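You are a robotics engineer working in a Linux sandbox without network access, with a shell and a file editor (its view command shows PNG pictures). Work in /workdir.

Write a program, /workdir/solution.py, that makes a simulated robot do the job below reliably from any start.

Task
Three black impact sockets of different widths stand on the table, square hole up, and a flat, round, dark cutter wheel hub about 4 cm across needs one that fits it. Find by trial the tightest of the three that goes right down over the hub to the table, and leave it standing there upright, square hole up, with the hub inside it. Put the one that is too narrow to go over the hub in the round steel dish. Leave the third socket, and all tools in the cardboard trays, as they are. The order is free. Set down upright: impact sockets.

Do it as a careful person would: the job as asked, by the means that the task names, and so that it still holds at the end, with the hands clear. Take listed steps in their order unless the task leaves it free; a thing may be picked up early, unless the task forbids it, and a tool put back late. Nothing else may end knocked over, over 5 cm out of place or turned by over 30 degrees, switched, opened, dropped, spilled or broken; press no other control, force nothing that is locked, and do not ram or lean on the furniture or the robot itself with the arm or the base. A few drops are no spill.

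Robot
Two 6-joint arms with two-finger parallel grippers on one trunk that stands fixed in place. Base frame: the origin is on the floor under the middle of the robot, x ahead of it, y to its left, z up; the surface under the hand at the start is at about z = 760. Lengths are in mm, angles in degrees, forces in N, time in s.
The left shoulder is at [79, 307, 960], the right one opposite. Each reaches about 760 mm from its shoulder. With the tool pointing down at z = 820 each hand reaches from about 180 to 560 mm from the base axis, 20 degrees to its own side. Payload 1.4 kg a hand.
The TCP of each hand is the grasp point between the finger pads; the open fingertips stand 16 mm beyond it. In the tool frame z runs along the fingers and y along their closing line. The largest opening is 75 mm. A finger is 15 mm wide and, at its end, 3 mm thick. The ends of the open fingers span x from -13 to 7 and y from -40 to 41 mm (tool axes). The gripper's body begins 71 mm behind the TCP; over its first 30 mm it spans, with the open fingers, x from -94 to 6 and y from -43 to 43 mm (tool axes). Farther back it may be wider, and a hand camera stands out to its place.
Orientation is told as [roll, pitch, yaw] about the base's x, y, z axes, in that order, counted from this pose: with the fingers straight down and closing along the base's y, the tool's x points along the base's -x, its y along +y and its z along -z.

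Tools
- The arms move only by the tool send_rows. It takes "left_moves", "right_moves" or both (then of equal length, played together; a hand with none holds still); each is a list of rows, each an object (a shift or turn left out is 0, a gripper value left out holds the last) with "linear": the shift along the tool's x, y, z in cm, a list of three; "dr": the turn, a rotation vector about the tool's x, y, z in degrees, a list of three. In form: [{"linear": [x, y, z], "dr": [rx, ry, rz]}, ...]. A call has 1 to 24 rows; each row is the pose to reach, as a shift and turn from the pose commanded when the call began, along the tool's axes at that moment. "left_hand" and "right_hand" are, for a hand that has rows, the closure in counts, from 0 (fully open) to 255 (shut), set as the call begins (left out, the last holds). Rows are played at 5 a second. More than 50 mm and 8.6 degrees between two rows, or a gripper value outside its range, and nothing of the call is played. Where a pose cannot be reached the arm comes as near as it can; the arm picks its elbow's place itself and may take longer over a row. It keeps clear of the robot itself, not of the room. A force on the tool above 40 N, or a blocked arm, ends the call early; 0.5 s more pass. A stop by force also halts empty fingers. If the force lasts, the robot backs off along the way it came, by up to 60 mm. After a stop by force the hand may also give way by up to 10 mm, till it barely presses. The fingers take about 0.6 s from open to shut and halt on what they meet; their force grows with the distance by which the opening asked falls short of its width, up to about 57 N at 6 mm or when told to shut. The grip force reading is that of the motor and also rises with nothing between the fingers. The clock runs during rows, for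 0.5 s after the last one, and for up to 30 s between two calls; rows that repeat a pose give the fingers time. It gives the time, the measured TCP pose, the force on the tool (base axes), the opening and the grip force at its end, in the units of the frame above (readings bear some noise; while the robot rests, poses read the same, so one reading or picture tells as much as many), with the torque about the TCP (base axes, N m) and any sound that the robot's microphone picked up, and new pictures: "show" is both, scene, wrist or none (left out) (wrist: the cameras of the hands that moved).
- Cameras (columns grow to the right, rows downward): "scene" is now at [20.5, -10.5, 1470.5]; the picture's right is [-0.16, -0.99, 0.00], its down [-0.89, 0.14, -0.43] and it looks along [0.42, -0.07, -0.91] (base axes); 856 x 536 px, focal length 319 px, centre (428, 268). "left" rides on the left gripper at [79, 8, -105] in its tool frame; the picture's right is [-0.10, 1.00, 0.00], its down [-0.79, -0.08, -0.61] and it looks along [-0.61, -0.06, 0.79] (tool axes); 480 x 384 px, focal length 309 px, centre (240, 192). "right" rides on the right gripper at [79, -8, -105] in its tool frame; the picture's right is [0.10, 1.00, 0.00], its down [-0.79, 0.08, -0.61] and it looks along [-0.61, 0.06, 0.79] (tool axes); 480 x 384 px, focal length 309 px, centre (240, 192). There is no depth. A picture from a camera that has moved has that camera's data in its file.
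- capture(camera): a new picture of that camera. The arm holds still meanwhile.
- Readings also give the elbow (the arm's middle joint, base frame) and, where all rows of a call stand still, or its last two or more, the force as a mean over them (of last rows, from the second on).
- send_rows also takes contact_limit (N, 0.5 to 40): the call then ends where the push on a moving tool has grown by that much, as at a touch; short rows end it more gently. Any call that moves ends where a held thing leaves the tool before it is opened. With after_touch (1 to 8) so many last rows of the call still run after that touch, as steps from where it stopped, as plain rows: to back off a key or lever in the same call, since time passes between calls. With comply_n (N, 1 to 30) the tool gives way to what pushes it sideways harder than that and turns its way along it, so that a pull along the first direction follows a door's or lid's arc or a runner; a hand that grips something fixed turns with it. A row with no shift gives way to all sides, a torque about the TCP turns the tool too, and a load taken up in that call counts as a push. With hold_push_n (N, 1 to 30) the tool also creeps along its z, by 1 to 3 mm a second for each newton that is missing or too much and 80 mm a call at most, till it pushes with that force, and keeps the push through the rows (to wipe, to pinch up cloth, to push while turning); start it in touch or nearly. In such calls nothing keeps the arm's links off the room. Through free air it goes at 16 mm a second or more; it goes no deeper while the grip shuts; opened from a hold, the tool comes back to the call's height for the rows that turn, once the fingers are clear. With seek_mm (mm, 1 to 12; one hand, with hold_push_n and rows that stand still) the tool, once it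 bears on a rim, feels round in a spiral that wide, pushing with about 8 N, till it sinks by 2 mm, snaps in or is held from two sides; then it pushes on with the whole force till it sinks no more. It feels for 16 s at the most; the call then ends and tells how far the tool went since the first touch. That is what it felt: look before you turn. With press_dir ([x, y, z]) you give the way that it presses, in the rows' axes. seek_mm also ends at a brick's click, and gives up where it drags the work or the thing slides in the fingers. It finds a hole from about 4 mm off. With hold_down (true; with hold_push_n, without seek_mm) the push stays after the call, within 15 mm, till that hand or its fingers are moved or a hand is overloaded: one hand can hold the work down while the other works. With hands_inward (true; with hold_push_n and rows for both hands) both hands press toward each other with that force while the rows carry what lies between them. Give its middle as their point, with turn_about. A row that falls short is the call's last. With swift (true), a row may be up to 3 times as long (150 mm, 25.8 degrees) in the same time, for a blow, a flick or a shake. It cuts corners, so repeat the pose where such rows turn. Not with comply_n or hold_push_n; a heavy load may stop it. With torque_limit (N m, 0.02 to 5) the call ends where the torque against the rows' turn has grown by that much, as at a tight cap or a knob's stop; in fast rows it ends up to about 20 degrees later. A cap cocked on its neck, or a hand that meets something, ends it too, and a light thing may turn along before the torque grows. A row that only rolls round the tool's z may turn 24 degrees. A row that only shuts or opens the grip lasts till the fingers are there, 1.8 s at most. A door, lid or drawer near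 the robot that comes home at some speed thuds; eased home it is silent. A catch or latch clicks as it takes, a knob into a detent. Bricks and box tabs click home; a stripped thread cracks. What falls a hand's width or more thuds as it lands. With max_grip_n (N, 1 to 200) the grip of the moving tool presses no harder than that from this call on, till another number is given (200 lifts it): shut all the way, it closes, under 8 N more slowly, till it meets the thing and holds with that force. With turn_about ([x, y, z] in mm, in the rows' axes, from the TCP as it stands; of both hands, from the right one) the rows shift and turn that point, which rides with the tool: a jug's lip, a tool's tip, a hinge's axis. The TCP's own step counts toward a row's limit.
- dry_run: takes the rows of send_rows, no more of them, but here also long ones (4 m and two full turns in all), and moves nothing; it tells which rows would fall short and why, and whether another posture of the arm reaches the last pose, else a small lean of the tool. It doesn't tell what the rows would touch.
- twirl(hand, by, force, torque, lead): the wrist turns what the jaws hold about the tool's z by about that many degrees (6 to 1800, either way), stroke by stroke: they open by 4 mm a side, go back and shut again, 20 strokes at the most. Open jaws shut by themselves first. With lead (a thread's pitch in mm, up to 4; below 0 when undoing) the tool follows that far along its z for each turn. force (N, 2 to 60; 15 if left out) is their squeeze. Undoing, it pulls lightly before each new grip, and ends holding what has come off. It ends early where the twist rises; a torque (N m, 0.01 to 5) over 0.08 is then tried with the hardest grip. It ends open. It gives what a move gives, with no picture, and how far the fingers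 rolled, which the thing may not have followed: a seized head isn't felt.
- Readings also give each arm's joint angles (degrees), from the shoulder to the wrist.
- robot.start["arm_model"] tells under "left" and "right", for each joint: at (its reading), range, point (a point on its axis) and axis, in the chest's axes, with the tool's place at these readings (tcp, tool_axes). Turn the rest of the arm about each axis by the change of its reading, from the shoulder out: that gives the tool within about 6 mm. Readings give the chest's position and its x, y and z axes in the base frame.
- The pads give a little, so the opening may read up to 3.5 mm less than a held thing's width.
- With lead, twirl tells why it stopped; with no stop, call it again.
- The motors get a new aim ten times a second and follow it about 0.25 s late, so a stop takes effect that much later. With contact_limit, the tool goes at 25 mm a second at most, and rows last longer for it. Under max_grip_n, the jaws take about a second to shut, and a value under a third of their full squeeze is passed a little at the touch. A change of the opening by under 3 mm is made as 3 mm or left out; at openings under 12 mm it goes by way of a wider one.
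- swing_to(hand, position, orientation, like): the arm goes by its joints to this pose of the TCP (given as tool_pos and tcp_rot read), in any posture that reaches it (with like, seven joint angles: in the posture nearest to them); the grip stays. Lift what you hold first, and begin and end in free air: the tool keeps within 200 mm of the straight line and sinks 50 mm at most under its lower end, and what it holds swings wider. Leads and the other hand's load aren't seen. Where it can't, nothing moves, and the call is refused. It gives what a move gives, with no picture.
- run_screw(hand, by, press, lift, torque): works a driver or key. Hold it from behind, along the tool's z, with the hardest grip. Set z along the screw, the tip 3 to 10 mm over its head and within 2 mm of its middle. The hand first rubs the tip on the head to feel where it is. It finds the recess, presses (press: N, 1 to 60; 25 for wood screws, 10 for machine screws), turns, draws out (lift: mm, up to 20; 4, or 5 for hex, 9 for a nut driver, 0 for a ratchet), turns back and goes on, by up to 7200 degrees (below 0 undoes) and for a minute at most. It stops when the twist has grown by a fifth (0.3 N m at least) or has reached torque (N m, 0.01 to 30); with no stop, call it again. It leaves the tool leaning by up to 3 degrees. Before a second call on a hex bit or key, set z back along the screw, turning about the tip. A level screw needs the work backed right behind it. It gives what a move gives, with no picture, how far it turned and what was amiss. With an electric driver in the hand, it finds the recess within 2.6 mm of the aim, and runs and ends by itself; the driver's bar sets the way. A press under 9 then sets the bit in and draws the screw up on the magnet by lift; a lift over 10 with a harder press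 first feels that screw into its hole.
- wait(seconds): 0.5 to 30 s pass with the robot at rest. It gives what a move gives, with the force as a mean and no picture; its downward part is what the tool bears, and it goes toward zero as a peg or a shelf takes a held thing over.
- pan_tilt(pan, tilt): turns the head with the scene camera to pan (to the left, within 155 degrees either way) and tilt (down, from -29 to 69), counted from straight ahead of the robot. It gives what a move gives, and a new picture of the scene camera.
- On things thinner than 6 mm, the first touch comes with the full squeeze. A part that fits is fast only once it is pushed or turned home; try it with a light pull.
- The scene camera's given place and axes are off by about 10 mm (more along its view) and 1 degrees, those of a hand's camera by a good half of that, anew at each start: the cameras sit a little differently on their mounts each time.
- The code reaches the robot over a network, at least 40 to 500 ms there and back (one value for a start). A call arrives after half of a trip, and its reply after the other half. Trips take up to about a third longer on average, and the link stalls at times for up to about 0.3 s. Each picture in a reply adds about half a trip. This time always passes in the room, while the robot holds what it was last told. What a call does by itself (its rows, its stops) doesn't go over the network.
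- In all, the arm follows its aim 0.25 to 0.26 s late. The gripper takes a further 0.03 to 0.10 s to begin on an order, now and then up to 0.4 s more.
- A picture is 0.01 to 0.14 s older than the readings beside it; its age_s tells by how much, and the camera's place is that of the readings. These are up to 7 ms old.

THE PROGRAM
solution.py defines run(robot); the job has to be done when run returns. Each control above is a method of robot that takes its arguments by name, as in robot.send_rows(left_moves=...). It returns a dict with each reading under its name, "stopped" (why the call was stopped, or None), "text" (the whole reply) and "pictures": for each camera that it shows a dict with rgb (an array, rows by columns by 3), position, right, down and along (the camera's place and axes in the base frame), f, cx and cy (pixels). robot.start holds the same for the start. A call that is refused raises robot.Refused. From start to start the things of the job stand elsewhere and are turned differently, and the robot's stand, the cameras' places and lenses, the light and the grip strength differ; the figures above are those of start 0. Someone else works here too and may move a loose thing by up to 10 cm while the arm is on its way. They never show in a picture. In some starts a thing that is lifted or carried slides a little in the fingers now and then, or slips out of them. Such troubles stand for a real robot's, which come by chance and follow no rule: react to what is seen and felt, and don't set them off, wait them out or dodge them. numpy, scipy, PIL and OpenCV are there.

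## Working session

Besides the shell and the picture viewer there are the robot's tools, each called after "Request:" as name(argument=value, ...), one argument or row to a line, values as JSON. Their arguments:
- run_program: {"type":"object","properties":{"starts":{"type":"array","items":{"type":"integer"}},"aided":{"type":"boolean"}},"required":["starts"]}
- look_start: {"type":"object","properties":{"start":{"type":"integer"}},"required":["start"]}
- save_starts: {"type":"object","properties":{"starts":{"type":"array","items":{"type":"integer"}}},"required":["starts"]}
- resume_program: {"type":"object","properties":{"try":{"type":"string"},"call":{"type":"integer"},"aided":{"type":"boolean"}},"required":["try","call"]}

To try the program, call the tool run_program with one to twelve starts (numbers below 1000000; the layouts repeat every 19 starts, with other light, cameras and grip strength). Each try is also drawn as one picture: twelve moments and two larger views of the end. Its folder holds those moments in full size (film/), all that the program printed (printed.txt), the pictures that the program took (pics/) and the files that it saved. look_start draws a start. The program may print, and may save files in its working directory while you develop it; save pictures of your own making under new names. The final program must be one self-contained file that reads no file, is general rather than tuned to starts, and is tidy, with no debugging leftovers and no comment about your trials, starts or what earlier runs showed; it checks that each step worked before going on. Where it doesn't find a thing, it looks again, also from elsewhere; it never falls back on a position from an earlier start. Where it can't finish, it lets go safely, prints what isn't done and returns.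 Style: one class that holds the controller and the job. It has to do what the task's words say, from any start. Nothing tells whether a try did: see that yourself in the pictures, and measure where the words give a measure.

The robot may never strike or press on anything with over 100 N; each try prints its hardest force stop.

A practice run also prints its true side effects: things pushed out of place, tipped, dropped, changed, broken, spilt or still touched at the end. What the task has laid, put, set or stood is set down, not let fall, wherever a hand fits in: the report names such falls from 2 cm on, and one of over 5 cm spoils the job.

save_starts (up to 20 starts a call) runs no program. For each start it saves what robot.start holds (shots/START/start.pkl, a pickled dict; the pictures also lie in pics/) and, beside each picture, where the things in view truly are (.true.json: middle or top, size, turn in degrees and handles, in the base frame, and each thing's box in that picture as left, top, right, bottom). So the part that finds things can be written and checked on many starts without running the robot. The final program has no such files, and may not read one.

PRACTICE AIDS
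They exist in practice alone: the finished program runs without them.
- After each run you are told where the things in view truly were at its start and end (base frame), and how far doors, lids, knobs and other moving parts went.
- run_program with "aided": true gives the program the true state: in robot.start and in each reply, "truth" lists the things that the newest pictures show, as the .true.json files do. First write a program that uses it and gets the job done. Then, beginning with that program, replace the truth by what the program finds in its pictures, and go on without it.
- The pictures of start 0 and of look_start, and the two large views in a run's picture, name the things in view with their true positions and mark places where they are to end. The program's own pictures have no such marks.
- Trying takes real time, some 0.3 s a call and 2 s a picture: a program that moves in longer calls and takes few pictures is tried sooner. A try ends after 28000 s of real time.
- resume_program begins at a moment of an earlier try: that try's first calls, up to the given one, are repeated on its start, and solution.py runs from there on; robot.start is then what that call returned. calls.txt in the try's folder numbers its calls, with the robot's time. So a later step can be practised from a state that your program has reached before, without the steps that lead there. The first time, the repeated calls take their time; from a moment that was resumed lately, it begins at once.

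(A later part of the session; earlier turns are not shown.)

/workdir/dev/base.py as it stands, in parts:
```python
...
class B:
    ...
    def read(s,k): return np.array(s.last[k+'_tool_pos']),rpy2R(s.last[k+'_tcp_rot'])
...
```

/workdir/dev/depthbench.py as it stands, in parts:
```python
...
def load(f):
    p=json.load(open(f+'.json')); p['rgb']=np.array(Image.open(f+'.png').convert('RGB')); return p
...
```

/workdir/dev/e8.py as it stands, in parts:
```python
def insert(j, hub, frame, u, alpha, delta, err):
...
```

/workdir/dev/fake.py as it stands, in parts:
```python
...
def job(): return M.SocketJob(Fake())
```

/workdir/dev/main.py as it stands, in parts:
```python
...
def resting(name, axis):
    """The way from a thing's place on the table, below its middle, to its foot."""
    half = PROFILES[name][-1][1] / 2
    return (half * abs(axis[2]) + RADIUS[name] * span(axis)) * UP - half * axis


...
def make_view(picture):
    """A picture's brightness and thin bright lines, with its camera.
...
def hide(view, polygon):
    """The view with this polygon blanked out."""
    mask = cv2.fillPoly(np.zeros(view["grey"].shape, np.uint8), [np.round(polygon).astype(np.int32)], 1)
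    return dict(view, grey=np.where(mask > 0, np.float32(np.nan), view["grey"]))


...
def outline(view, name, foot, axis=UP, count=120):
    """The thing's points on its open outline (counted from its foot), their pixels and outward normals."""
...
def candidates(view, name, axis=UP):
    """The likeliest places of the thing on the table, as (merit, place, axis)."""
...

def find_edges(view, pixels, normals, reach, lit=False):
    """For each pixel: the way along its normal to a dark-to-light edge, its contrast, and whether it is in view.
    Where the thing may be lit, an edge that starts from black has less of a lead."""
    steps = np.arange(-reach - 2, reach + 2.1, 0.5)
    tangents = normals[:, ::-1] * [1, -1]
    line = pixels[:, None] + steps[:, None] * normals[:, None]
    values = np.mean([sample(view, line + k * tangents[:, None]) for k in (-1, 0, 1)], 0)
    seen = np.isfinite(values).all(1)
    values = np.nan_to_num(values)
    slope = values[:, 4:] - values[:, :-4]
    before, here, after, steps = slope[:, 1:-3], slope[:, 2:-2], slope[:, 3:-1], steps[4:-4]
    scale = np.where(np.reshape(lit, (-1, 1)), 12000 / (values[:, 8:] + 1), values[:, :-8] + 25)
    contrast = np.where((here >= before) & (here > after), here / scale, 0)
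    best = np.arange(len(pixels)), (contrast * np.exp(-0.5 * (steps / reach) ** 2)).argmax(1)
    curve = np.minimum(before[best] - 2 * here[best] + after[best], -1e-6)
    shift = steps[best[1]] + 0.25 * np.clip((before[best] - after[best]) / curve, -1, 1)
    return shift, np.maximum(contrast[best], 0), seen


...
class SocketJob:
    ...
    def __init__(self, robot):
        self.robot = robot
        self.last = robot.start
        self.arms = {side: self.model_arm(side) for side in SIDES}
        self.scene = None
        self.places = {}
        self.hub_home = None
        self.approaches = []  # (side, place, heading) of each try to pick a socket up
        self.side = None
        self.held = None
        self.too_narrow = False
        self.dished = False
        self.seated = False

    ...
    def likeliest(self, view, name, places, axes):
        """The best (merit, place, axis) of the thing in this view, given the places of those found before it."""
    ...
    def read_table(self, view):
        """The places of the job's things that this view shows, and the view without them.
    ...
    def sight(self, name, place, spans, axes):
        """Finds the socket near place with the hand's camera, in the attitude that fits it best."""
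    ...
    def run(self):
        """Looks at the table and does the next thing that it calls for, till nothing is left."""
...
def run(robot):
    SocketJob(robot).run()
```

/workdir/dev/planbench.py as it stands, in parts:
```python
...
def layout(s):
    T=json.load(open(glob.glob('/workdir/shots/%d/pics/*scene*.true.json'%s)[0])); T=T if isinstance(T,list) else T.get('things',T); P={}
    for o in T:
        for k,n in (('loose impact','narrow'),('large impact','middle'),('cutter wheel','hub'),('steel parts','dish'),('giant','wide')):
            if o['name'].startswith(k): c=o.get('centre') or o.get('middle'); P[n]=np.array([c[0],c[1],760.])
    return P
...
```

```bash
cd /workdir; sed -n 400,760p dev/main.py
```

```text
    def pose(self, side):
        position, frame = self.reading(side)
        return position, frame @ self.arms[side]["bend"]

    def forward(self, side, angles):
        """The tool's position, its frame and the Jacobian at these joint angles."""
        arm = self.arms[side]
        turns = Rot.from_rotvec(arm["axes"] * np.radians(angles - arm["at"])[:, None]).as_matrix()
        frame, origin, points, axes = np.eye(3), np.zeros(3), [], []
        for turn, point, axis in zip(turns, arm["points"], arm["axes"]):
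            points.append(frame @ point + origin)
            axes.append(frame @ axis)
            origin, frame = origin + frame @ (point - turn @ point), frame @ turn
        tcp = frame @ arm["tcp"] + origin
        return tcp, frame @ arm["frame"] @ arm["bend"], np.hstack([np.cross(axes, tcp - np.array(points)), axes]).T

    def solve(self, side, pose, angles):
        """Joint angles that come nearest to the pose, and by how much they miss it."""
        scale, (low, high) = np.array([1, 1, 1, 200, 200, 200.0]), self.arms[side]["limits"].T
        for _ in range(25):
            position, frame, jacobian = self.forward(side, angles)
            error = scale * np.r_[pose[0] - position, Rot.from_matrix(pose[1] @ frame.T).as_rotvec()]
            step = np.linalg.lstsq(scale[:, None] * jacobian, error, rcond=1e-3)[0]
            free = ~(((angles <= low) & (step < 0)) | ((angles >= high) & (step > 0)))
            step = np.degrees(np.linalg.lstsq(scale[:, None] * jacobian * free, error, rcond=1e-3)[0])
            if np.abs(step).max() < 0.002:
                break
            angles = np.clip(angles + step * min(1, 25 / np.abs(step).max()), low, high)
        return angles, np.linalg.norm(error)

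    def measured_angles(self, side):
        return np.array(self.last[side + "_joint angles"], float)[JOINTS]

    def goal(self, side):
        return self.forward(side, self.arms[side]["goal"])[:2]

    def joint_way(self, side, pose, stride):
        """Poses on the way to this one when all joints turn evenly, by so many degrees at most."""
        arm = self.arms[side]
        angles = self.solve(side, pose, arm["at"])[0]
        count = int(np.abs(angles - arm["goal"]).max() / stride) + 2
        return [self.forward(side, step)[:2] for step in np.linspace(arm["goal"], angles, count)]

    # Motion

    def move(self, side, pose, load=None, stride=25.0, free=True):
        """Goes straight to the pose, or as near as the arm reaches, in short steps; the load changes on the way."""
        arm = self.arms[side]
        start, before = self.goal(side), arm["load"]
        load = before if load is None else load
        turn = np.degrees(Rot.from_matrix(pose[1] @ start[1].T).magnitude())
        count = int(np.ceil(max(np.linalg.norm(pose[0] - start[0]) / stride, turn / 12, abs(load - before) / 3, 1)))
        parts = np.arange(1, count + 1) / count
        for part, waypoint in zip(parts, between(start, pose, parts)):
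            angles, miss = self.solve(side, waypoint, arm["goal"])
            if miss > 30:
                raise RuntimeError("the %s arm cannot reach that far" % side)
            arm.update(load=before + part * (load - before), parked=None)
            for step in np.linspace(arm["goal"], angles, 2 + int(abs(strain(angles) - strain(arm["goal"])) / 4))[1:]:
                self.aim(side, step, free)

    def aim(self, side, angles, free):
        """Aims past these joint angles by the joints' sag and friction.
        In free air, what the joints still lag is made up for at the next step."""
        arm = self.arms[side]
        ahead = angles - (self.measured_angles(side) if free else arm["goal"])
        arm.update(goal=angles, way=np.where(np.abs(ahead) > 0.2, np.sign(ahead), arm["way"]))
        levers = -self.forward(side, angles)[2][2] / 1000
        sag = np.degrees(levers * arm["load"] / STIFFNESS)
        self.swing(side, angles - sag - arm["trim"] + arm["way"] * (FRICTION + REACH_FRICTION * levers))
        if free:
            arm["trim"] = np.clip(arm["trim"] + 0.5 * (self.measured_angles(side) - angles), -1.5, 1.5)

    def swing(self, side, angles):
        """One step in joint space: rows would take a loaded arm's sag for a blockage."""
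        position, frame, _ = self.forward(side, angles)
        orientation = Rot.from_matrix(frame @ self.arms[side]["bend"].T @ FINGERS_DOWN).as_euler("xyz", degrees=True)
        self.take(side, self.robot.swing_to(hand=side, position=position.tolist(), orientation=orientation.tolist(),
                                            like=np.insert(angles, 2, 0).tolist()))

    def take(self, side, reply):
        """Books a move's reply and checks that it ran through with the socket still in hand."""
        self.last = reply
        if self.held and not self.gripping():
            self.check_grip()
        if reply["stopped"]:
            self.rest(side)
            raise RuntimeError(str(reply["stopped"]))

    def gripping(self):
        return self.last[self.side + "_gripper_width"] > 30 and self.last[self.side + "_grasp_force"] > 10

    def check_grip(self):
        """Lets the fingers settle and checks that they still hold the socket."""
        self.last = self.robot.wait(seconds=0.7)
        if not self.gripping():
            self.held = None
            self.fingers(self.side, 0)
            self.rest(self.side)
            raise RuntimeError("the socket left the fingers")

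    def rest(self, side):
        """Takes the pose that the arm has got to as its goal."""
        arm = self.arms[side]
        arm.update(goal=self.measured_angles(side), trim=np.zeros(6), way=np.zeros(6),
                   load=arm["load"] if self.held else 0.0)

    def fingers(self, side, closure):
        rows = [{"linear": [0, 0, 0], "dr": [0, 0, 0]}] * 5
        self.take(side, self.robot.send_rows(**{side + "_moves": rows, side + "_hand": closure}))
        return self.last[side + "_gripper_width"]

    def park(self, side, out):
        """Lifts the empty hand and takes it out of the scene camera's way."""
        arm = self.arms[side]
        if arm["parked"] == out:
            return
        position, frame = self.goal(side)
        if position[2] < TABLE + 130:
            self.move(side, self.standing_off(side, (flat(position) + (TABLE + 140) * UP, frame), 40, 0), stride=40)
        if self.last[side + "_gripper_width"] < 70:
            self.fingers(side, 0)
        parked = np.array([340, SIDES[side] * out, TABLE + 280]), tool_frame(SIDES[side] * 30, 22)
        for position, frame in self.joint_way(side, parked, 11)[1:]:
            self.move(side, (np.maximum(position, [-np.inf, -np.inf, TABLE + 135]), frame), stride=90)
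        arm["parked"] = out

    # Seeing

    def look(self, side):
        """The hand camera's view, placed by the fingertips and levelled by what stood upright in it."""
        arm = self.arms[side]
        self.take(side, self.robot.wait(seconds=0.5 + 0.1 * strain(arm["goal"])))
        view = make_view(self.robot.capture(camera=side)["pictures"][side])
        if self.last[side + "_gripper_width"] > 73 and arm["backdrop"] is not None:
            arm["backdrop"] = np.maximum(arm["backdrop"], view["grey"])
            shift = mount_error(dict(view, grey=arm["backdrop"], eye=arm["eye"], axes=arm["optics"]))
            if shift is not None:
                arm["eye_shift"] = -shift
        position, frame = self.pose(side)
        return dict(view, eye=position + frame @ (arm["eye"] + arm["eye_shift"]), axes=arm["optics"] @ frame.T)

    def level(self, side, found, most):
        """Takes a socket that stands or lies true within so many degrees to do so exactly, and corrects the arm."""
        error = min(tilt_of(found["axis"]) - np.array([0, LYING_TILT, 180]), key=abs)
        if abs(error) > most:
            return found["foot"], found["axis"]
        arm, (position, frame) = self.arms[side], self.pose(side)
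        turn = Rot.from_rotvec(unit(np.cross(found["axis"], UP)) * error, degrees=True).as_matrix()
        arm.update(bend=arm["bend"] @ frame.T @ turn @ frame, levelled=arm["levelled"] or found["axis"][2] > 0.9)
        return position + turn @ (found["foot"] - position), turn @ found["axis"]

    def likeliest(self, view, name, places, axes):
        """The best (merit, place, axis) of the thing in this view, given the places of those found before it."""
        options = [option for axis in axes for option in candidates(view, name, axis)]
        if name == "hub" and name in self.places:
            options = [(merit - (span(place - self.places[name]) > 150), place, axis) for merit, place, axis in options]
        elif places and name != "wide":
            options = [(merit - min(span(place - other) for other in places.values()) // 250 * 0.2, place, axis)
                       for merit, place, axis in options]
        if name == "narrow" and "dish" in places:
            inside = grid(places["dish"] + DISH_FLOOR[1] * UP, (36, 36, 0), (2, 2, 1))
            merits = shape_merits(view, name, inside)
            hole = sample(view, project(view, inside[:, None] + grid(SOCKET_HEIGHT * UP, (5, 5, 0), (5, 5, 1))))
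            options.append((merits.max() + 0.4, inside[(merits - hole.mean(1) / 50).argmax()], UP))
        return max(options, key=lambda option: option[0])

    def read_table(self, view):
        """The places of the job's things that this view shows, and the view without them.
        A hub that a socket hides keeps its place."""
        places = {}
        for name, least, axes in SEARCHES:
            fallen = len(axes) > 1
            if name in places or (fallen and not self.places):
                continue
            merit, place, axis = self.likeliest(view, name, places, axes)
            if merit > (0.52 if fallen and span(place - self.places["hub"]) < 100 else least):
                places[name] = place
                if name != "dish":
                    view = hide(view, outline(view, name, place + resting(name, axis), axis)[1])
        for name in set(WEIGHT) & set(places):
            if "hub" in self.places and span(places[name] - self.places["hub"]) < 70:
                places.setdefault("hub", self.places["hub"])
        return places, view

    def survey(self):
        """Finds all five things, looking again with head and hands elsewhere if need be."""
        for pan, tilt, out in SURVEYS:
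            for side in sorted(SIDES, key=lambda name: name != self.side):
                self.park(side, out)
            self.last = self.robot.pan_tilt(pan=pan, tilt=tilt)
            places, self.scene = self.read_table(make_view(self.last["pictures"]["scene"]))
            missing = {"dish", *PROFILES} - set(places)
            if not missing:
                self.hub_home = self.hub_home if self.places else places["hub"]
                self.places = places
                return
        raise RuntimeError("not found: " + ", ".join(sorted(missing)))

    def in_hand(self, view):
        """Measures anew how the socket sits in the fingers; gives the view without it."""
        held, (position, frame) = self.held, self.pose(self.side)
        foot, axis = position + frame @ held["foot"], frame @ held["axis"]
        found = fit(view, held["name"], foot, axis, lean=2.0, gripped=True, reaches=(4, 3, 2, 2))
        if found["support"] < 0.55:
            grip = GRIP_HEIGHT[held["name"]]
            fits = [locate(view, held["name"], foot + grip * (axis - way), (0, 0, 18), way, lean=6.0, gripped=True)
                    for way in Rot.from_rotvec(np.outer((0, -10, 10, -20, 20), frame[:, 1]), degrees=True).apply(axis)]
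            found = max([found] + [other for other in fits if other], key=lambda other: other["support"])
        if found["support"] < 0.45:
            self.check_grip()
            return view
        held.update(foot=frame.T @ (found["foot"] - position), axis=frame.T @ found["axis"])
        return hide(view, found["outline"])

    def mouth(self):
        position, frame = self.pose(self.side)
        return position + frame @ self.held["foot"]

    # Planning

    def room(self, points, radii, ignore):
        """The least room between these balls and the things on the table."""
        height = points[..., 2] - TABLE
        room = (height - radii + 20).min()
        for name, foot in self.places.items():
            if name == ignore:
                continue
            distance = np.linalg.norm(points[..., :2] - foot[:2], axis=-1)
            if name == "dish":
                gaps = [(np.abs(distance - DISH_RIM[0] + 3) - 6, height - DISH_RIM[1] - 1),
                        (distance - DISH_FLOOR[0], height - DISH_FLOOR[1])]
            else:
                gaps = [(distance - radius, height - top) for radius, top in PROFILES[name]]
            for beside, above in gaps:
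                apart = np.hypot(np.maximum(beside, 0), np.maximum(above, 0)) + np.minimum(np.maximum(beside, above), 0)
                room = min(room, (apart - radii).min())
        return room

    def clearance(self, poses, ignore, balls=HAND_BALLS):
        """The least room that the hand keeps at these poses."""
        points = np.array([position + balls[:, :3] @ frame.T for position, frame in poses])
        return self.room(points, balls[:, 3], ignore)

    def least_rise(self, position, frame):
        """The hand's height at which its socket touches the table, and how far above that both clear everything."""
        held, bias = self.held, self.arms[self.side]["bias"]
        rim = circle(RADIUS[held["name"]], np.linspace(0, 2 * np.pi, 16)) @ righting(held["axis"]) + held["foot"]
        rims = np.vstack([rim, rim + SOCKET_HEIGHT * held["axis"]])
        balls = np.vstack([HAND_BALLS, np.column_stack([rims, np.zeros(len(rims))])])
        ground = TABLE - (rims @ frame[2]).min()
        for rise in range(LOW_CARRY, 100, 3):
            raised = flat(position - bias) + (ground + rise) * UP, frame
            if self.clearance([raised], held["name"], balls) > 10 + rise / 12:
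                break
        return ground + bias[2], rise

    @staticmethod
    def grip_pose(name, foot, frame, axis=UP):
        """The hand round the socket's nearer end; the flatter it lies, the higher it must be for its camera."""
        reach = max(GRIP_HEIGHT[name], 34 + 1.2 * (pitch_of(frame) - 50)) - SOCKET_HEIGHT / 2
        reach = 0.0 if crosswise(frame, axis) else np.copysign(reach, axis @ frame[:, 2])
        return foot + (SOCKET_HEIGHT / 2 - reach) * axis - frame @ PAD_MIDDLE, frame

    def standing_off(self, side, pose, back, up):
        """The pose drawn back and up; higher instead, where it would come too near the shoulder."""
        way, shoulder = unit(flat(pose[1][:, 2])), self.arms[side]["points"][0]
        lacking = np.clip(NEAREST_REACH - span(pose[0] - back * way - shoulder), 0, 0.7 * back)
        return pose[0] - (back - lacking) * way + (up + 0.4 * lacking) * UP, pose[1]

    def bearing(self, side, place):
        """The heading from the shoulder to place."""
        return np.degrees(np.arctan2(*(place - self.arms[side]["points"][0])[1::-1]))

    def hindrance(self, side, name, place, grip):
        """The cost of what stands in the way of this grip, or of the camera's view on the way to it."""
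        crowding = max(0.0, 22 - self.clearance([self.standing_off(side, grip, *step) for step in APPROACH], name))
        eye, front = grip[0] + grip[1] @ self.arms[side]["eye"], place - 25 * unit(flat(grip[1][:, 2]))
        hidden = sum(self.room(np.linspace(front + aside * grip[1][:, 1], eye, 14), 0, name) < 2
                     for aside in (-20, 0, 20))
        return 0.15 * crowding ** 2 + 25 * max(0.0, crowding - 19) + 120 * max(0.0, crowding - 22) + 35 * hidden

    def best_heading(self, side, name, place, pitch, axis=UP, offsets=range(-60, 61, 10)):
        """(cost, heading, strain) of the best way to hold the socket at place with this arm and pitch."""
        arm, foot = self.arms[side], place + resting(name, axis)
        distance = span(place - arm["points"][0])
        options, best = [], (np.inf, 0.0, np.inf)
        for offset in offsets if distance < 780 else ():
            heading = self.bearing(side, place) + offset
            frame = tool_frame(heading, pitch)
            tries = sum(np.exp(-((heading - before) / 22) ** 2) for other, where, before in self.approaches
                        if side == other and span(place - where) < 20)
            cost = 0.3 * abs(offset) + 0.05 * distance + 60 * min(tries, 4) + awkwardness(frame, axis)
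            if np.isfinite(cost):
                cost += self.hindrance(side, name, place, self.grip_pose(name, foot, frame, axis))
                options.append((cost, heading))
        for cost, heading in sorted(options):
            if cost < best[0]:
                pose = self.grip_pose(name, foot + arm["bias"] + 25 * UP, tool_frame(heading, pitch), axis)
                angles, miss = self.solve(side, pose, arm["at"])
                if miss < 28:
                    best = min(best, (cost + 1.5 * strain(angles) ** 2 + 100 * miss, heading, strain(angles) + miss))
        return best

    def plan(self, name, stops, sides=SIDES):
        """The arm and tool frames that best suit the socket's place and its stops; no frame for a stop too far."""
        options = []
        for side in sides:
            for pitch in PITCHES:
                total, heading, _ = self.best_heading(side, name, self.places[name], pitch)
                frames = [tool_frame(heading, pitch)]
                for stop, forfeit in zip(stops, (400, 200)):
                    cost, heading, strained = self.best_heading(side, name, stop, pitch)
                    workable = strained < 8 and pitch <= FLATTEST_WORK
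                    total += cost if workable else forfeit
                    frames.append(tool_frame(heading, pitch) if workable else None)
                options.append((total + 0.8 * abs(pitch - BEST_PITCH), side, frames))
        total, side, frames = min(options, key=lambda option: option[0])
        if not np.isfinite(total):
            raise RuntimeError("the %s socket is out of reach" % name)
        return side, frames

    def plan_tip(self, name, place, axis, sides=SIDES):
        """(cost, arm, tool frame) of the best way to take the fallen socket at place."""
        (cost, heading, _), side, pitch = min(
            (self.best_heading(side, name, place, pitch, axis, range(-90, 91, 10)), side, pitch)
            for side in sides for pitch in ((30, 45, 52) if span(axis) > 0.7 else (53,)))
        return cost, side, tool_frame(heading, pitch)

    def free_spots(self, name, shifts):
        """Places for this socket on bare table, so far beyond the line from the dish to the wide socket."""
        line = np.linspace(self.places["dish"], self.places["wide"], 36)
        spots = np.vstack([line + [shift, 0, 0] for shift in shifts])
        front = spots[:, None] + np.vstack([circle(radius, np.linspace(2.5, 3.8, 5)) for radius in range(0, 51, 4)])
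        grey = sample(self.scene, project(self.scene, front))
        shadow = np.linalg.norm(front - self.places[name], axis=2) < RADIUS[name] + 25
        spots = spots[~((np.abs(grey / np.nanpercentile(grey, 65) - 1) > 0.3) & ~shadow).any(1)]
        for other, place in self.places.items():
            if other != name:
                spots = spots[np.linalg.norm((spots - place)[:, :2], axis=1) > RADIUS[other] + 54]
        if len(spots) == 0:
            raise RuntimeError("there is no free place for the %s socket" % name)
        return spots

    def plan_lay(self, side, name, pitch, axis):
        """The pose in which to set down a fallen socket that is held at this pitch, with this axis in the hand:
        upright after a quarter turn if that can be, or else lying where it can best be taken from its top."""
        spots = self.free_spots(name, (-64, -42, -20, 20))
        merits = [min(self.room(spot + 30 * UP, 0, name), 80) - max(span(spot - self.arms[side]["points"][0]), 500)
                  for spot in spots]
        turns = [(pitch, offset) for offset in range(-90, 91, 15)]
        turns += [(pitch - 93, offset) for offset in (-120, -105, 105, 120) if pitch > 44]
        options = []
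        for spot in peaks(spots, np.array(merits), 6, 30):
            for pitch, offset in turns:
                frame = tool_frame(self.bearing(side, spot) + offset, pitch)
                if (frame @ axis)[2] > -0.7:
                    cost = self.best_heading(side, name, spot, pitch, frame @ axis, [offset])[0]
                    options.append((cost + 400 * ((frame @ axis)[2] < 0.7), spot, frame))
        least, pose = np.inf, None
```

```bash
cd /workdir; sed -n 760,1100p dev/main.py
```

```text
        least, pose = np.inf, None
        for cost, spot, frame in sorted(options, key=lambda option: option[0]):
            if cost < least and (frame @ axis)[2] < 0.7:
                cost += self.plan_tip(name, spot, frame @ axis)[0]
            if cost < least:
                foot = spot + self.arms[side]["bias"] + resting(name, frame @ axis)
                least, pose = cost, self.grip_pose(name, foot + 30 * UP, frame, frame @ axis)
        if pose is None:
            raise RuntimeError("there is no place to turn the %s socket" % name)
        return pose

    # Handling

    def sight(self, name, place, spans, axes):
        """Finds the socket near place with the hand's camera, in the attitude that fits it best."""
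        ways = {other: where - self.places[name] for other, where in self.places.items()}
        beside = {other: way for other, way in ways.items() if other == "dish" or span(way) > RADIUS[name] + 12}
        view, fits = dict(self.look(self.side), beside=beside), []
        for axis in axes:
            foot = place + resting(name, axis)
            found = locate(view, name, foot, spans, axis, lean=4.0 if len(axes) == 1 else 8.0)
            if found and np.linalg.norm(found["foot"] - foot) < 16 + np.linalg.norm(spans[:2]):
                fits.append(found)
            if fits and fits[0]["match"] > 0.78 and axis is UP:
                break
        found = max(fits, key=lambda other: other["match"], default=None)
        if not found or (found["axis"] @ axes[0] < 0.8 and found["match"] < 0.66):
            raise RuntimeError("the %s socket is not where it was" % name)
        return found

    def first_look(self, side, name, frame):
        """Looks at the socket from a way off, before coming in with this frame; gives its foot and axis."""
        self.side, arm, place = side, self.arms[side], self.places[name]
        self.approaches.append((side, place, heading_of(frame)))
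        expected = place + arm["bias"]
        position, frame = self.standing_off(side, self.grip_pose(name, expected, frame), 125, 80)
        bearing = np.degrees(np.arctan2(span(expected - position) + 125, position[2] - expected[2] + 35))
        self.move(side, (position, tool_frame(heading_of(frame), min(bearing - 20, pitch_of(frame)))), stride=70)
        by_hub = span(place - self.places["hub"]) < 60
        foot, axis = self.level(side, self.sight(name, expected, (30, 30, 40), [UP] + FALLEN), 5 if by_hub else 12)
        arm["bias"] = foot - resting(name, axis) - place
        self.approaches.pop()
        return foot, axis

    def grip(self, name, foot, axis, frame):
        """Closes in on the socket, with a look after each step, and takes its weight."""
        side, arm, place = self.side, self.arms[self.side], self.places[name]
        self.approaches.append((side, place, heading_of(frame)))
        for number, step in enumerate(APPROACH + APPROACH[-1:] * 6):
            self.move(side, self.standing_off(side, self.grip_pose(name, foot, frame, axis), *step), stride=45)
            found = self.sight(name, foot - resting(name, axis), 1.3 * strain(arm["goal"]) + 15 * UP, [axis])
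            foot, axis = self.level(side, found, 5 if number < 2 else -1)
            if number == 0 or strain(arm["goal"]) < 4:
                arm["bias"] = foot - resting(name, axis) - place
            error = self.grip_pose(name, foot, frame, axis)[0] - self.pose(side)[0]
            back, aside, down = error @ tool_frame(heading_of(frame), 0)
            if abs(aside) < 2 and np.linalg.norm(error) < 3.5:
                break
        if abs(aside) > 6 or abs(down) > 7 or not -15 < back < 7:
            raise RuntimeError("the hand does not settle round the %s socket" % name)
        width, kept = (SOCKET_HEIGHT, [0, 1, 0]) if crosswise(frame, axis) else (2 * RADIUS[name], [1, 0, 1])
        if abs(self.fingers(side, 255) - width + 2) > 6:
            self.fingers(side, 0)
            raise RuntimeError("the fingers missed the %s socket" % name)
        position, frame = self.pose(side)
        along, middle = unit(frame.T @ axis * kept), frame.T @ (foot + SOCKET_HEIGHT / 2 * axis - position)
        self.held = {"name": name, "foot": middle * [1, 0, 1] - SOCKET_HEIGHT / 2 * along, "axis": along}
        if axis[2] > 0.7:
            self.in_hand(self.look(side))
        self.rest(side)
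        position, frame = self.goal(side)
        self.move(side, (position + 3 * UP, frame), load=WEIGHT[name], free=False)

    def pick(self, name, stops):
        """Takes the socket; gives a tool frame for each stop, or None where it has to be taken anew for that."""
        side, frames = self.plan(name, stops)
        foot, axis = self.first_look(side, name, frames[0])
        if axis[2] < 0.7:
            self.tip(name, axis)
            return [None] * len(stops)
        frames = self.plan(name, stops, [side])[1]
        self.grip(name, foot, axis, frames[0])
        return frames[1:] if self.arms[side]["levelled"] else [None] * len(stops)

    def tip(self, name, axis):
        """Takes a fallen socket and sets it down a step nearer to standing upright."""
        cost, side, frame = self.plan_tip(name, self.places[name], axis)
        if not np.isfinite(cost):
            raise RuntimeError("the fallen %s socket is out of reach" % name)
        self.park(self.side, SURVEYS[0][2])
        foot, axis = self.first_look(side, name, frame)
        cost, _, frame = self.plan_tip(name, self.places[name], axis, [side])
        if axis[2] > 0.7 or not np.isfinite(cost):
            raise RuntimeError("the %s socket does not lie as it seemed to" % name)
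        self.grip(name, foot, axis, frame)
        self.skim(self.joint_way(side, self.plan_lay(side, name, pitch_of(frame), self.held["axis"]), 8), 30)
        self.put_down()

    def holding_pose(self, mouth, frame, axis=UP):
        """The pose near this frame that has the held socket's mouth there and its axis along axis."""
        frame = righting(axis).T @ righting(frame @ self.held["axis"]) @ frame
        return mouth - frame @ self.held["foot"], frame

    def lift(self, height):
        """Raises the socket's mouth to at least this height, drawing a stretched arm in as it goes."""
        arm = self.arms[self.side]
        inward = unit(flat(arm["points"][0] - self.mouth()))
        place = flat(self.mouth()) + height * UP + strain(arm["goal"]) * inward
        for _ in range(3):
            if self.mouth()[2] < height - 4:
                self.move(self.side, self.holding_pose(place, self.goal(self.side)[1]), stride=15)

    def skim(self, poses, least=0):
        """Takes the socket along these poses, low over the table till something on the way calls for more."""
        grounds, rises = np.array([self.least_rise(*pose) for pose in poses + poses[-1:]]).T
        for (position, frame), ground, rise in zip(poses, grounds, np.maximum.accumulate(rises)[1:]):
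            self.move(self.side, (flat(position) + (ground + max(rise, least)) * UP, frame), stride=35)

    def carry(self, foot, frame):
        """Carries the socket upright to over foot."""
        self.lift(TABLE + self.arms[self.side]["bias"][2] + LOW_CARRY)
        self.in_hand(self.look(self.side))
        first = self.holding_pose(self.mouth(), self.goal(self.side)[1])
        final = self.holding_pose(foot, frame)
        self.skim(between(first, final, np.linspace(0, 1, int(span(final[0] - first[0]) / 28) + 2)))

    def put_down(self):
        """Lowers the socket where it is, lets its weight sink the soft arm till something bears it, and lets go."""
        position, frame = self.goal(self.side)
        for height in np.arange(position[2] - 10, self.least_rise(position, frame)[0] - 5, -10):
            if self.pose(self.side)[0][2] - self.goal(self.side)[0][2] < 12:
                self.move(self.side, (flat(position) + height * UP, frame), free=False)
        for _ in range(6):
            self.rest(self.side)
            height = self.pose(self.side)[0][2]
            self.arms[self.side]["load"] = WEIGHT[self.held["name"]]
            self.move(self.side, self.goal(self.side), load=0.0, free=False)
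            if height - self.pose(self.side)[0][2] < 4:
                break
        self.let_go()

    def stand(self, foot, frame):
        """Lowers the socket till the ground bears it, and lets go if that is at foot's height."""
        side = self.side
        for _ in range(12):
            gap = self.mouth()[2] - foot[2]
            if gap < 1.5 or self.pose(side)[0][2] - self.goal(side)[0][2] > 12:
                break
            self.move(side, self.holding_pose(foot + max(gap - 9, -2) * UP, frame), free=gap > 14)
        self.rest(side)
        self.move(side, self.goal(side), load=0.0, free=False)
        self.in_hand(self.look(side))
        if self.mouth()[2] - foot[2] > 8:
            self.move(side, self.goal(side), load=WEIGHT[self.held["name"]], free=False)
            return False
        name, place = self.held["name"], flat(self.mouth()) + foot[2] * UP
        self.let_go()
        self.places[name] = place - self.arms[side]["bias"]
        if tilt_of(self.sight(name, place, (0, 0, 10), [UP] + FALLEN)["axis"]) > 7:
            raise RuntimeError("the %s socket does not stand upright" % name)
        return True

    def let_go(self):
        side, self.held = self.side, None
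        if self.fingers(side, 0) < 70:
            raise RuntimeError("the fingers do not open")
        self.rest(side)
        self.move(side, self.standing_off(side, self.goal(side), 45, 30), stride=20)

    def find_hub(self, frame):
        """Carries the socket to beside the hub, from where the hand's camera sees all of it."""
        hub = self.places["hub"] + self.arms[self.side]["bias"]
        ahead = unit(flat(frame[:, 2]))
        aside = np.cross(UP, ahead) * np.copysign(1, np.cross(ahead, self.mouth() - hub)[2])
        for out, back in ((61, 18), (76, 30), (-66, 24)):
            self.carry(hub - back * ahead + out * aside, frame)
            found = locate(self.in_hand(self.look(self.side)), "hub", hub, (30, 30, 20), lean=2.0)
            if found and found["spread"] < 2.5:
                return found["foot"]
        raise RuntimeError("the hub is not where it was")

    def track_hub(self, hub):
        """The hub's foot by a new picture from above it, or None where that does not show it."""
        found = locate(self.in_hand(self.look(self.side)), "hub", hub, (0, 0, 7.5), lean=1.5, rise=2.0)
        if found and abs(found["foot"][2] - hub[2]) < 11:
            return found["foot"] + HUB_HEIGHT * (found["axis"] - UP)
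        return None

    def over_hub(self, hub, frame, ahead, height, lean, free):
        way, lean = unit(flat(frame[:, 2])), np.radians(lean)
        mouth = hub + ahead * way + (HUB_HEIGHT + height) * UP
        self.move(self.side, self.holding_pose(mouth, frame, np.cos(lean) * UP - np.sin(lean) * way), free=free)

    def hook(self, hub, frame):
        """Lowers the socket onto the hub and moves it on, aiming lower where the arm hangs back above the hub."""
        slack = 0.0
        for ahead, height, lean in HOOK:
            for _ in range(3):
                self.over_hub(hub, frame, ahead, height - slack, lean, False)
                gap = self.mouth()[2] - hub[2] - HUB_HEIGHT
                if gap < 2.5 or slack > 10:
                    break
                slack += gap - 0.5

    def try_on_hub(self, frame):
        """Centres the held socket over the hub and lowers it; gives the hub's foot and whether it went down."""
        hub, way, seen = self.find_hub(frame), unit(flat(frame[:, 2])), False
        self.lift(hub[2] + HUB_HEIGHT + 13)
        for height in (13, 10, 7, 7, 7, 7):
            self.over_hub(hub, frame, HOVER_AHEAD, height, HOVER_LEAN, True)
            found = self.track_hub(hub)
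            if found is not None:
                hub, seen = found, True
            miss = self.mouth() - hub - HOVER_AHEAD * way - HUB_HEIGHT * UP
            if miss[2] < 9 and abs(miss @ way) < 2.5 and abs(np.cross(way, miss)[2]) < 1.3:
                break
        if not seen:
            raise RuntimeError("the hub is not under the socket")
        self.hook(hub, frame)
        self.in_hand(self.look(self.side))
        return hub, self.mouth()[2] - hub[2] < 0.6 * HUB_HEIGHT

    def slide_home(self):
        """Slides the hub back inside the socket, if it has been pushed far; gives their place on the table."""
        way = flat(self.hub_home + self.arms[self.side]["bias"] - self.mouth())
        if span(way) > 28:
            position, frame = self.goal(self.side)
            self.move(self.side, (position + way, frame), stride=10, free=False)
        return flat(self.mouth())

    def put_in_dish(self, frame):
        """Centres the held socket over the dish by the rings that the hand's camera sees, and stands it there."""
        dish = self.places["dish"] + self.arms[self.side]["bias"]
        self.carry(dish, frame)
        self.lift(dish[2] + DISH_RIM[1] + 10)
        for _ in range(3):
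            feet = grid(dish, (100, 100, 4), (3, 3, 4))
            shift = flat(feet[ring_merits(self.in_hand(self.look(self.side)), feet, 2.0).argmax()] - dish)
            if span(shift) > 60:
                break
            dish = dish + 0.8 * shift
            self.move(self.side, self.holding_pose(flat(dish) + self.mouth()[2] * UP, frame))
            if span(shift) < 25 and self.stand(dish + DISH_FLOOR[1] * UP, frame):
                return
        raise RuntimeError("the dish is not where it was")

    def set_aside(self):
        """Stands the held socket on the table between dish and wide socket, where both arms reach it well."""
        side, name, bias = self.side, self.held["name"], self.arms[self.side]["bias"]
        pitch = pitch_of(self.holding_pose(self.mouth(), self.goal(side)[1])[1])
        spots = self.free_spots(name, (-42, -20, 20))
        costs = [self.best_heading(side, name, spot, pitch)[0] + 0.2 * span(spot + bias - self.mouth())
                 + max(600, *[span(spot - arm["points"][0]) for arm in self.arms.values()]) for spot in spots]
        for spot in peaks(spots, -np.array(costs), 3, 45):
            frame = tool_frame(self.best_heading(side, name, spot, pitch)[1], pitch)
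            self.carry(spot + bias, frame)
            if self.stand(spot + bias, frame):
                return
        raise RuntimeError("there is no free place for the socket")

    # The job

    def take_narrow(self):
        """Tries the narrow socket on the hub and takes it to the dish, as far as one arm can."""
        hub, dish = self.places["hub"] + HUB_HEIGHT * UP, self.places["dish"] + DISH_FLOOR[1] * UP
        frames = self.pick("narrow", [dish] if self.too_narrow else [hub, dish])
        if not self.too_narrow and frames[0] is not None:
            if self.try_on_hub(frames[0])[1]:
                raise RuntimeError("the narrowest socket came down beside the hub")
            self.too_narrow = True
        if self.too_narrow and frames[-1] is not None:
            self.put_in_dish(frames[-1])
            self.dished = True

    def take_middle(self):
        """Tries the middle socket on the hub, if this arm reaches that, and leaves it there once it is down."""
        frame, = self.pick("middle", [self.places["hub"]])
        if frame is None:
            return
        for _ in range(4):
            foot, down = self.try_on_hub(frame)
            if down and self.stand(self.slide_home() + foot[2] * UP, frame):
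                self.places["hub"], self.seated = flat(self.places["middle"]) + TABLE * UP, True
                return
        raise RuntimeError("the middle socket does not go down over the hub")

    def free_hands(self):
        """Stands a held socket on a free spot; failing that, lowers it where it is."""
        try:
            if self.held and (self.pose(self.side)[1] @ self.held["axis"])[2] > 0.7:
                self.set_aside()
        finally:
            if self.held:
                self.put_down()

    def check(self):
        """Looks over the table with free hands, and sees whether what was done still holds."""
        self.free_hands()
        self.survey()
        self.dished = self.dished and span(self.places["narrow"] - self.places["dish"]) < 45
        self.seated = self.seated and span(self.places["middle"] - self.places["hub"]) < 30

    def run(self):
        """Looks at the table and does the next thing that it calls for, till nothing is left."""
        for rounds_left in reversed(range(ROUNDS)):
            try:
                self.check()
                if self.dished and self.seated:
                    print("Done: the narrowest socket stands in the dish, the next one over the hub.")
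                    return
                stuck = self.too_narrow and not self.seated and rounds_left < ROUNDS / 2
                if rounds_left > 1:
                    (self.take_middle if self.dished or stuck else self.take_narrow)()
            except (RuntimeError, self.robot.Refused) as trouble:
                print("Starting over:", trouble)
        if not self.dished:
            print("Not done: the socket that is too narrow does not stand in the dish.")
        if not self.seated:
            print("Not done: no socket stands over the hub.")


def run(robot):
    SocketJob(robot).run()
```

```bash
cd /workdir; cat dev/depthbench.py; echo ------; cat /tmp/t4.py; echo ------; cat /tmp/t5.py; echo ------; cat dev/wrap.py; echo -----; cat dev/fake.py; echo ----; cat dev/surveybench.py
```

```text
import sys; sys.path.insert(0,'/workdir/dev'); sys.path.insert(0,'/tmp')
from fake import *; from multiprocessing import Pool; import os, json
cv2.setNumThreads(1)
def load(f):
    p=json.load(open(f+'.json')); p['rgb']=np.array(Image.open(f+'.png').convert('RGB')); return p
SH=np.arange(-80,81,10)
def one(run):
    s=int(run.split('start')[-1]); from planbench import layout
    fs=sorted(glob.glob(run+'/pics/*scene.json'))
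    fs=[f for f in fs if abs(json.load(open(f))['along'][2]+.819)<.01 and not os.path.basename(f).startswith('000')]
    if not fs: return None
    p=load(fs[0][:-5]); v=M.make_view(p); T=layout(s%19); out={}
    for n in ('wide','dish','middle','narrow','hub'):
        rows=[]
        for sh in SH:
            w=dict(v,eye=v['eye']+sh*v['axes'][2])
            cell=M.grid(T[n],(64,44,0),(4,4,1))
            m=M.shine_merits(w,cell) if n=='dish' else M.shape_merits(w,n,cell)
            near=M.grid(cell[m.argmax()],(4,4,0),(1,1,1))
            f=M.shine_merits(w,near)+M.ring_merits(w,near,1.0) if n=='dish' else M.shape_merits(w,n,near,M.UP,1.0)
            rows.append(np.r_[f.max(),(near[f.argmax()]-T[n])[:2]])
        out[n]=np.array(rows)
    return s,out
if __name__=='__main__':
    runs={}
    for r in sorted(glob.glob('/workdir/runs/0[2-9]*_start*')):
        if os.path.exists(r+'/pics/000_scene.json') and r.split('/')[-1][:3] not in ('035','038','040','041','045','046','032','033'): runs[int(r.split('start')[-1])]=r
    R=[r for r in Pool(2).map(one,list(runs.values()),1) if r]; pickle.dump(R,open('/tmp/depth.pkl','wb')); print(len(R))
------
import sys; sys.path.insert(0,'/workdir/dev')
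from fake import *; import json
def load(f):
    p=json.load(open(f+'.json')); p['rgb']=np.array(Image.open(f+'.png').convert('RGB')); return p
if __name__=='__main__':
  for f in ('014','020','021'):
    v=M.make_view(load('/workdir/runs/047_start208/pics/%s_scene'%f)); print(f)
    for n in ('dish','wide','middle','narrow','hub'):
        print(' ',n,[(round(float(m),2),p[:2].tolist()) for m,p,a in sorted(M.candidates(v,n),key=lambda o:-o[0])[:3]])
------
import pickle,numpy as np
np.set_printoptions(suppress=True,precision=2,linewidth=200)
R=pickle.load(open('/tmp/depth.pkl','rb')); SH=np.arange(-80,81,10); rows=[]
for s,o in R:
    sc=(o['wide'][:,2]-o['dish'][:,2]); true=np.interp(0,-np.polyval(np.polyfit(SH,sc,1),SH),SH)
    rows.append([s,true]+[SH[o[n][:,0].argmax()] for n in o]+[SH[(o['wide'][:,0]+o['dish'][:,0]).argmax()],SH[sum(o[n][:,0] for n in o).argmax()]]+[o[n][8,0] for n in o])
A=np.array(rows); print('true sd',A[:,1].std(),A[:,1].mean(),np.sort(A[:,1]).round())
print('est-true mean',(A[:,2:9]-A[:,1:2]).mean(0),'sd',(A[:,2:9]-A[:,1:2]).std(0))
print(A[np.argsort(A[:,1])][[0,1,2,3,-4,-3,-2,-1]])
------


# ---- development wrapper ----
import pickle, traceback
class Tap:
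    def __init__(s, robot):
        s.r = robot; s.start = robot.start; s.Refused = robot.Refused; s.log = [('start', robot.start)]; s.tag = ''; s.notes = []; s.t = 0; s.truth = {}
        s.keep(robot.start)
    def keep(s, r):
        s.t = r.get('t', s.t)
        for o in r.get('truth') or []:
            for k, n in (('loose impact', 'narrow'), ('large impact', 'middle'), ('cutter wheel', 'hub'), ('steel parts', 'dish'), ('giant', 'wide')):
                if o['name'].startswith(k) and 'centre' in o: s.truth[n] = (np.array(o['centre']) - [0, 0, {'hub': 7, 'dish': 21, 'wide': 42}.get(n, 28)], o.get('tilt'))
    def __getattr__(s, name):
        def call(**kw):
            r = getattr(s.r, name)(**kw); s.keep(r)
            s.log.append((s.tag, {**{k: v for k, v in r.items() if k != 'text'}, 'call': name, 'kw': kw})); return r
        return call
    def say(s, *a): s.notes.append('%3d %5.1f ' % (len(s.log) - 1, s.t) + ' '.join(str(x) for x in a))
def _trace(name, after=None):
    f = getattr(SocketJob, name)
    def g(self, *a, **kw):
        old = self.robot.tag; self.robot.tag = old + '/' + name
        try:
            r = f(self, *a, **kw)
        except Exception as e:
            if not hasattr(e, 'told'): e.told = self.robot.say('EXC', self.robot.tag, repr(e))
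            raise
        finally:
            self.robot.tag = old
        if after: after(self, r, *a, **kw)
        return r
    setattr(SocketJob, name, g)
def _tr(j, n): return j.robot.truth.get(n, (np.full(3, np.nan), None))
_trace('survey', lambda j, r: j.robot.say('survey', {k: (v - _tr(j, k)[0] if j.robot.truth else v).round().tolist() for k, v in j.places.items()}))
_trace('plan', lambda j, r, *a: j.robot.say('plan', r[0], 'pitch', round(180 - tilt_of(r[1][0][:, 2])), [None if f is None else round(heading_of(f)) for f in r[1]]))
_trace('pick', lambda j, r, *a: j.robot.say('picked eye', j.arms[j.side]['eye_shift'], 'bend', Rot.from_matrix(j.arms[j.side]['bend']).as_rotvec(degrees=True), 'bias', j.arms[j.side]['bias'], 'w', j.last[j.side + '_gripper_width'], 'q3', round(j.measured_angles(j.side)[2])))
_trace('in_hand', lambda j, r, *a: j.robot.say('  inhand', j.held['foot'] + 40 * j.held['axis'], 'tilt', np.degrees((j.pose(j.side)[1] @ j.held['axis'])[:2]), 'true', *_tr(j, j.held['name']), 'mouth', j.mouth()))
def _hub(j, r, *a):
    t = _tr(j, j.held['name'])[0] - _tr(j, 'hub')[0] + 28 * (UP - j.pose(j.side)[1] @ j.held['axis'])
    if r is not None: j.robot.say('  hub rel', j.mouth() - r - 14 * UP, 'true', t - [0, 0, 14])
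    else: j.robot.say('  hub none, true', t - [0, 0, 14])
_trace('find_hub', _hub); _trace('track_hub', _hub)
_trace('stand', lambda j, r, foot, *a: j.robot.say('stood', r, 'aim', foot, 'true', {k: (v[0].tolist(), v[1]) for k, v in j.robot.truth.items() if k in ('narrow', 'middle')}))
_trace('try_on_hub', lambda j, r, *a: j.robot.say('trial', r[1], j.mouth() - r[0], 'true', *_tr(j, j.held['name']), 'hub', _tr(j, 'hub')[0]))
_trace('first_look', lambda j, r, side, name, fr: j.robot.say('first', side, name, 'axis', r[1] * 100, 'bias', j.arms[side]['bias'], 'true', *_tr(j, name)))
_trace('grip', lambda j, r, name, foot, axis, fr: j.robot.say('gripped', j.side, 'head', round(heading_of(fr)), 'axis', j.held['axis'] * 100, 'w', j.last[j.side + '_gripper_width'], 'q3', round(j.measured_angles(j.side)[2])))
_trace('slide_home', lambda j, r: j.robot.say('slide', r - flat(j.hub_home + j.arms[j.side]['bias'])))
_trace('put_down', lambda j, r: j.robot.say('put down', j.pose(j.side)[0], j.measured_angles(j.side)))
for _n in ('tip', 'skim', 'carry', 'lift', 'let_go', 'put_in_dish', 'set_aside', 'over_hub', 'park'): _trace(_n)
def _look(j, r, side):
    j.robot.log[-1][1]['view'] = {k: r[k] for k in ('eye', 'axes')}; j.robot.log[-1][1]['held'] = dict(j.held) if j.held else None; j.robot.log[-1][1]['pose'] = j.pose(side)
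_trace('look', _look)
def _move(j, r, side, *a, **kw):
    j.robot.log[-1][1]['arm'] = {k: np.copy(j.arms[side][k]) for k in ('goal', 'load')}; j.robot.log[-1][1]['meas'] = j.measured_angles(side)
_trace('move', _move)
def _swing(j, r, side, angles):
    m = j.measured_angles(side); j.robot.log[-1][1].update(aim=np.copy(angles), meas=m, side=side, lever=-j.forward(side, m)[2][2] / 1000, J=j.forward(side, m)[2])
_trace('swing', _swing)
_locate = locate
def locate(view, name, foot, spans, *a, **kw):
    r = _locate(view, name, foot, spans, *a, **kw)
    if name != 'hub' and _tap and (r or kw.get('lean') != 8.0): _tap.say('  locate', name, *(('d', r['foot'] - foot, 'ax', r['axis'] * 57.3, 'sup %.2f m %.2f n %d' % (r['support'], r['match'], r['agreed'])) if r else ('none',)), 'true', _tap.truth.get(name, [0])[0])
    return r
_tap = None
def run(robot):
    global _tap
    np.set_printoptions(suppress=True, precision=1, linewidth=200, floatmode='fixed')
    _tap = tap = Tap(robot)
    try:
        if 'arm_model' not in robot.start or globals().get('ORIG'):
            log = pickle.load(open('/workdir/runs/%s/log.pkl' % ORIG, 'rb')); now = tap.start; tap.start = log[0][1]; tap.log[0] = log[0]
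            job = SocketJob(tap); job.places, job.scene = job.read_table(make_view([r for t, r in log if r.get('call') == 'pan_tilt'][0]['pictures']['scene']))
            job.hub_home = job.places['hub']; job.last = tap.wait(seconds=0.5); job.rest('left'); job.rest('right'); job.__dict__.update(globals().get('STATE', {})); job.run()
        else:
            SocketJob(tap).run()
    except Exception:
        traceback.print_exc(limit=-3)
    finally:
        pickle.dump(tap.log, open('log.pkl', 'wb')); open('notes.txt', 'w').write('\n'.join(tap.notes) + '\n')
-----
import sys; sys.path.insert(0,'/workdir/dev')
from dv import *; import main as M
class Fake:
    Refused=KeyError
    def __init__(s,run='023_start48'): s.start=pickle.load(open('/workdir/runs/%s/log.pkl'%run,'rb'))[0][1]
def job(): return M.SocketJob(Fake())
----
import sys; sys.path.insert(0,'/workdir/dev')
from fake import *; from multiprocessing import Pool
cv2.setNumThreads(1)
def one(run):
    try: L=pickle.load(open(run+'/log.pkl','rb'))
    except Exception: return []
    T={}; out=[]; seen=[]; j=job()
    for i,(t,r) in enumerate(L):
        for n in NAMES:
            p,o=truth(r,n)
            if p is not None: T[n]=(p,o.get('tilt',0))
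        if r.get('call')!='pan_tilt' or len(T)<5: continue
        odd=max(T[n][1] for n in ('narrow','middle'))>5 or any(8<M.span(T[n][0]-T['hub'][0])<80 for n in ('narrow','middle'))
        key=np.r_[T['narrow'][0],T['middle'][0],r['kw']['pan']]
        if j.places and (not odd or any(np.abs(key-k).max()<4 for k in seen)): continue
        seen.append(key); P,_=j.read_table(M.make_view(r['pictures']['scene']))
        if 'dish' in P and 'wide' in P:
            b=(P['dish']-T['dish'][0]+P['wide']-T['wide'][0])/2; e={n:round(M.span(P[n]-T[n][0]-b)) if n in P else None for n in ('narrow','middle','hub')}
        else: e={'dish':None}
        if not j.places and len(P)==5: j.places=P
        out.append((any(v is None or v>18 for v in e.values()),'%s %d pan %d tilts %s %s'%(run.split('/')[-1],i,r['kw']['pan'],[T[n][1] for n in ('narrow','middle')],e)))
    return out
if __name__=='__main__':
    R=sum(Pool(2).map(one,sorted(glob.glob('/workdir/runs/03[1-9]*')+glob.glob('/workdir/runs/04[4-9]*')),1),[])
    print(len(R)); [print(l) for b,l in R if b]
```

```bash
cd /workdir; python - <<'EOF'
import re
s=open('dev/main.py').read()
s=s.replace('''def find_edges(view, pixels, normals, reach, lit=False):''','''def advanced(view, way):
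    """The view with its camera so much farther along its line of sight."""
    return dict(view, eye=view["eye"] + way * view["axes"][2])


def depth_error(view):
    """How much nearer the scene camera is than it is told to be, going by the size of the wide socket."""
    return max(range(-70, 71, 10), key=lambda way: max(found[0] for found in candidates(advanced(view, way), "wide")))


def find_edges(view, pixels, normals, reach, lit=False):''')
s=s.replace('''        self.scene = None
        self.places = {}
''','''        self.scene = None
        self.scene_shift = 0.0
        self.places = {}
''')
s=s.replace('''            places, self.scene = self.read_table(make_view(self.last["pictures"]["scene"]))
''','''            view = make_view(self.last["pictures"]["scene"])
            self.scene_shift = self.scene_shift if self.places else depth_error(view)
            places, self.scene = self.read_table(advanced(view, self.scene_shift))
''')
open('dev/main.py','w').write(s)
EOF
cat > dev/depth2.py <<'EOF'
import sys; sys.path.insert(0,'/workdir/dev')
from fake import *; from multiprocessing import Pool; import os, json, time
from depthbench import load
cv2.setNumThreads(1)
def one(run):
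    s=int(run.split('start')[-1]); from planbench import layout
    fs=sorted(glob.glob(run+'/pics/*scene.json'))
    fs=[f for f in fs if abs(json.load(open(f))['along'][2]+.819)<.01 and not os.path.basename(f).startswith('000')]
    if not fs: return None
    v=M.make_view(load(fs[0][:-5])); T=layout(s%19); j=job(); t=time.process_time(); d=M.depth_error(v); t=time.process_time()-t; out={}
    for key,sh in (('old',0),('new',d),('new4',d+4)):
        w=M.advanced(v,sh); rows=[]; places={}
        for n,least,axes in M.SEARCHES:
            if len(axes)>1: continue
            m,p,a=j.likeliest(w,n,places,axes); places[n]=p
            if n!='dish': w=M.hide(w,M.outline(w,n,p+M.resting(n,a),a)[1])
            rows.append(np.r_[m-least,(p-T[n])[:2]])
        out[key]=np.array(rows)
    return s,d,t,out
if __name__=='__main__':
    runs={}
    for r in sorted(glob.glob('/workdir/runs/0[2-9]*_start*')):
        if os.path.exists(r+'/pics/000_scene.json') and r.split('/')[-1][:3] not in ('035','038','040','041','045','046','032','033'): runs[int(r.split('start')[-1])]=r
    R=[r for r in Pool(2).map(one,list(runs.values()),1) if r]; pickle.dump(R,open('/tmp/depth2.pkl','wb')); print(len(R))
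    np.set_printoptions(suppress=True,precision=2,linewidth=200)
    print('time',np.mean([r[2] for r in R]),'shifts',sorted(r[1] for r in R))
    for key in R[0][3]:
        A=np.array([r[3][key] for r in R]); print(key,'margin min',A[:,:,0].min(0),'p5',np.percentile(A[:,:,0],5,axis=0),'mean',A[:,:,0].mean(0))
        E=np.linalg.norm(A[:,:,1:],axis=2); print('   err mean',E.mean(0),'max',E.max(0))
        rel=np.linalg.norm(A[:,:,1:]-A[:,:,1:].mean(1,keepdims=True),axis=2); print('   rel mean',rel.mean(0),'max',rel.max(0))
EOF
OMP_NUM_THREADS=1 timeout 560 python dev/depth2.py
```

```text
58
time 7.0898487331379325 shifts [-60, -30, -30, -30, -20, -20, -20, -20, -20, -20, -20, -10, -10, -10, -10, -10, -10, -10, -10, -10, -10, -10, -10, -10, -10, 0, 0, 0, 0, 0, 0, 0, 0, 0, 0, 0, 0, 0, 0, 0, 0, 0, 0, 0, 10, 10, 10, 10, 10, 10, 10, 10, 10, 10, 10, 20, 20, 20]
old margin min [ 0.15 -0.11 -0.15 -0.07 -0.01] p5 [0.25 0.25 0.16 0.17 0.09] mean [0.35 0.32 0.26 0.19 0.15]
   err mean [14.09 14.95 13.24 13.26 12.81] max [41.23 34.13 29.12 32.14 28.07]
   rel mean [4.86 5.66 1.83 1.95 1.12] max [16.28 16.64  5.46  6.26  2.42]
new margin min [0.23 0.32 0.27 0.19 0.08] p5 [0.26 0.33 0.27 0.2  0.1 ] mean [0.36 0.34 0.28 0.2  0.15]
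   err mean [13.47 15.18 13.27 13.   12.84] max [39.46 32.02 35.01 37.22 37.05]
   rel mean [3.92 5.35 1.42 1.77 1.25] max [9.3  9.43 4.49 4.24 2.28]
new4 margin min [0.23 0.31 0.26 0.19 0.07] p5 [0.26 0.32 0.26 0.2  0.11] mean [0.36 0.34 0.28 0.2  0.15]
   err mean [13.44 14.66 13.21 12.94 12.83] max [39.32 31.4  35.01 37.12 36.06]
   rel mean [3.54 4.42 1.4  1.48 1.15] max [7.82 8.94 3.85 3.49 2.24]
```

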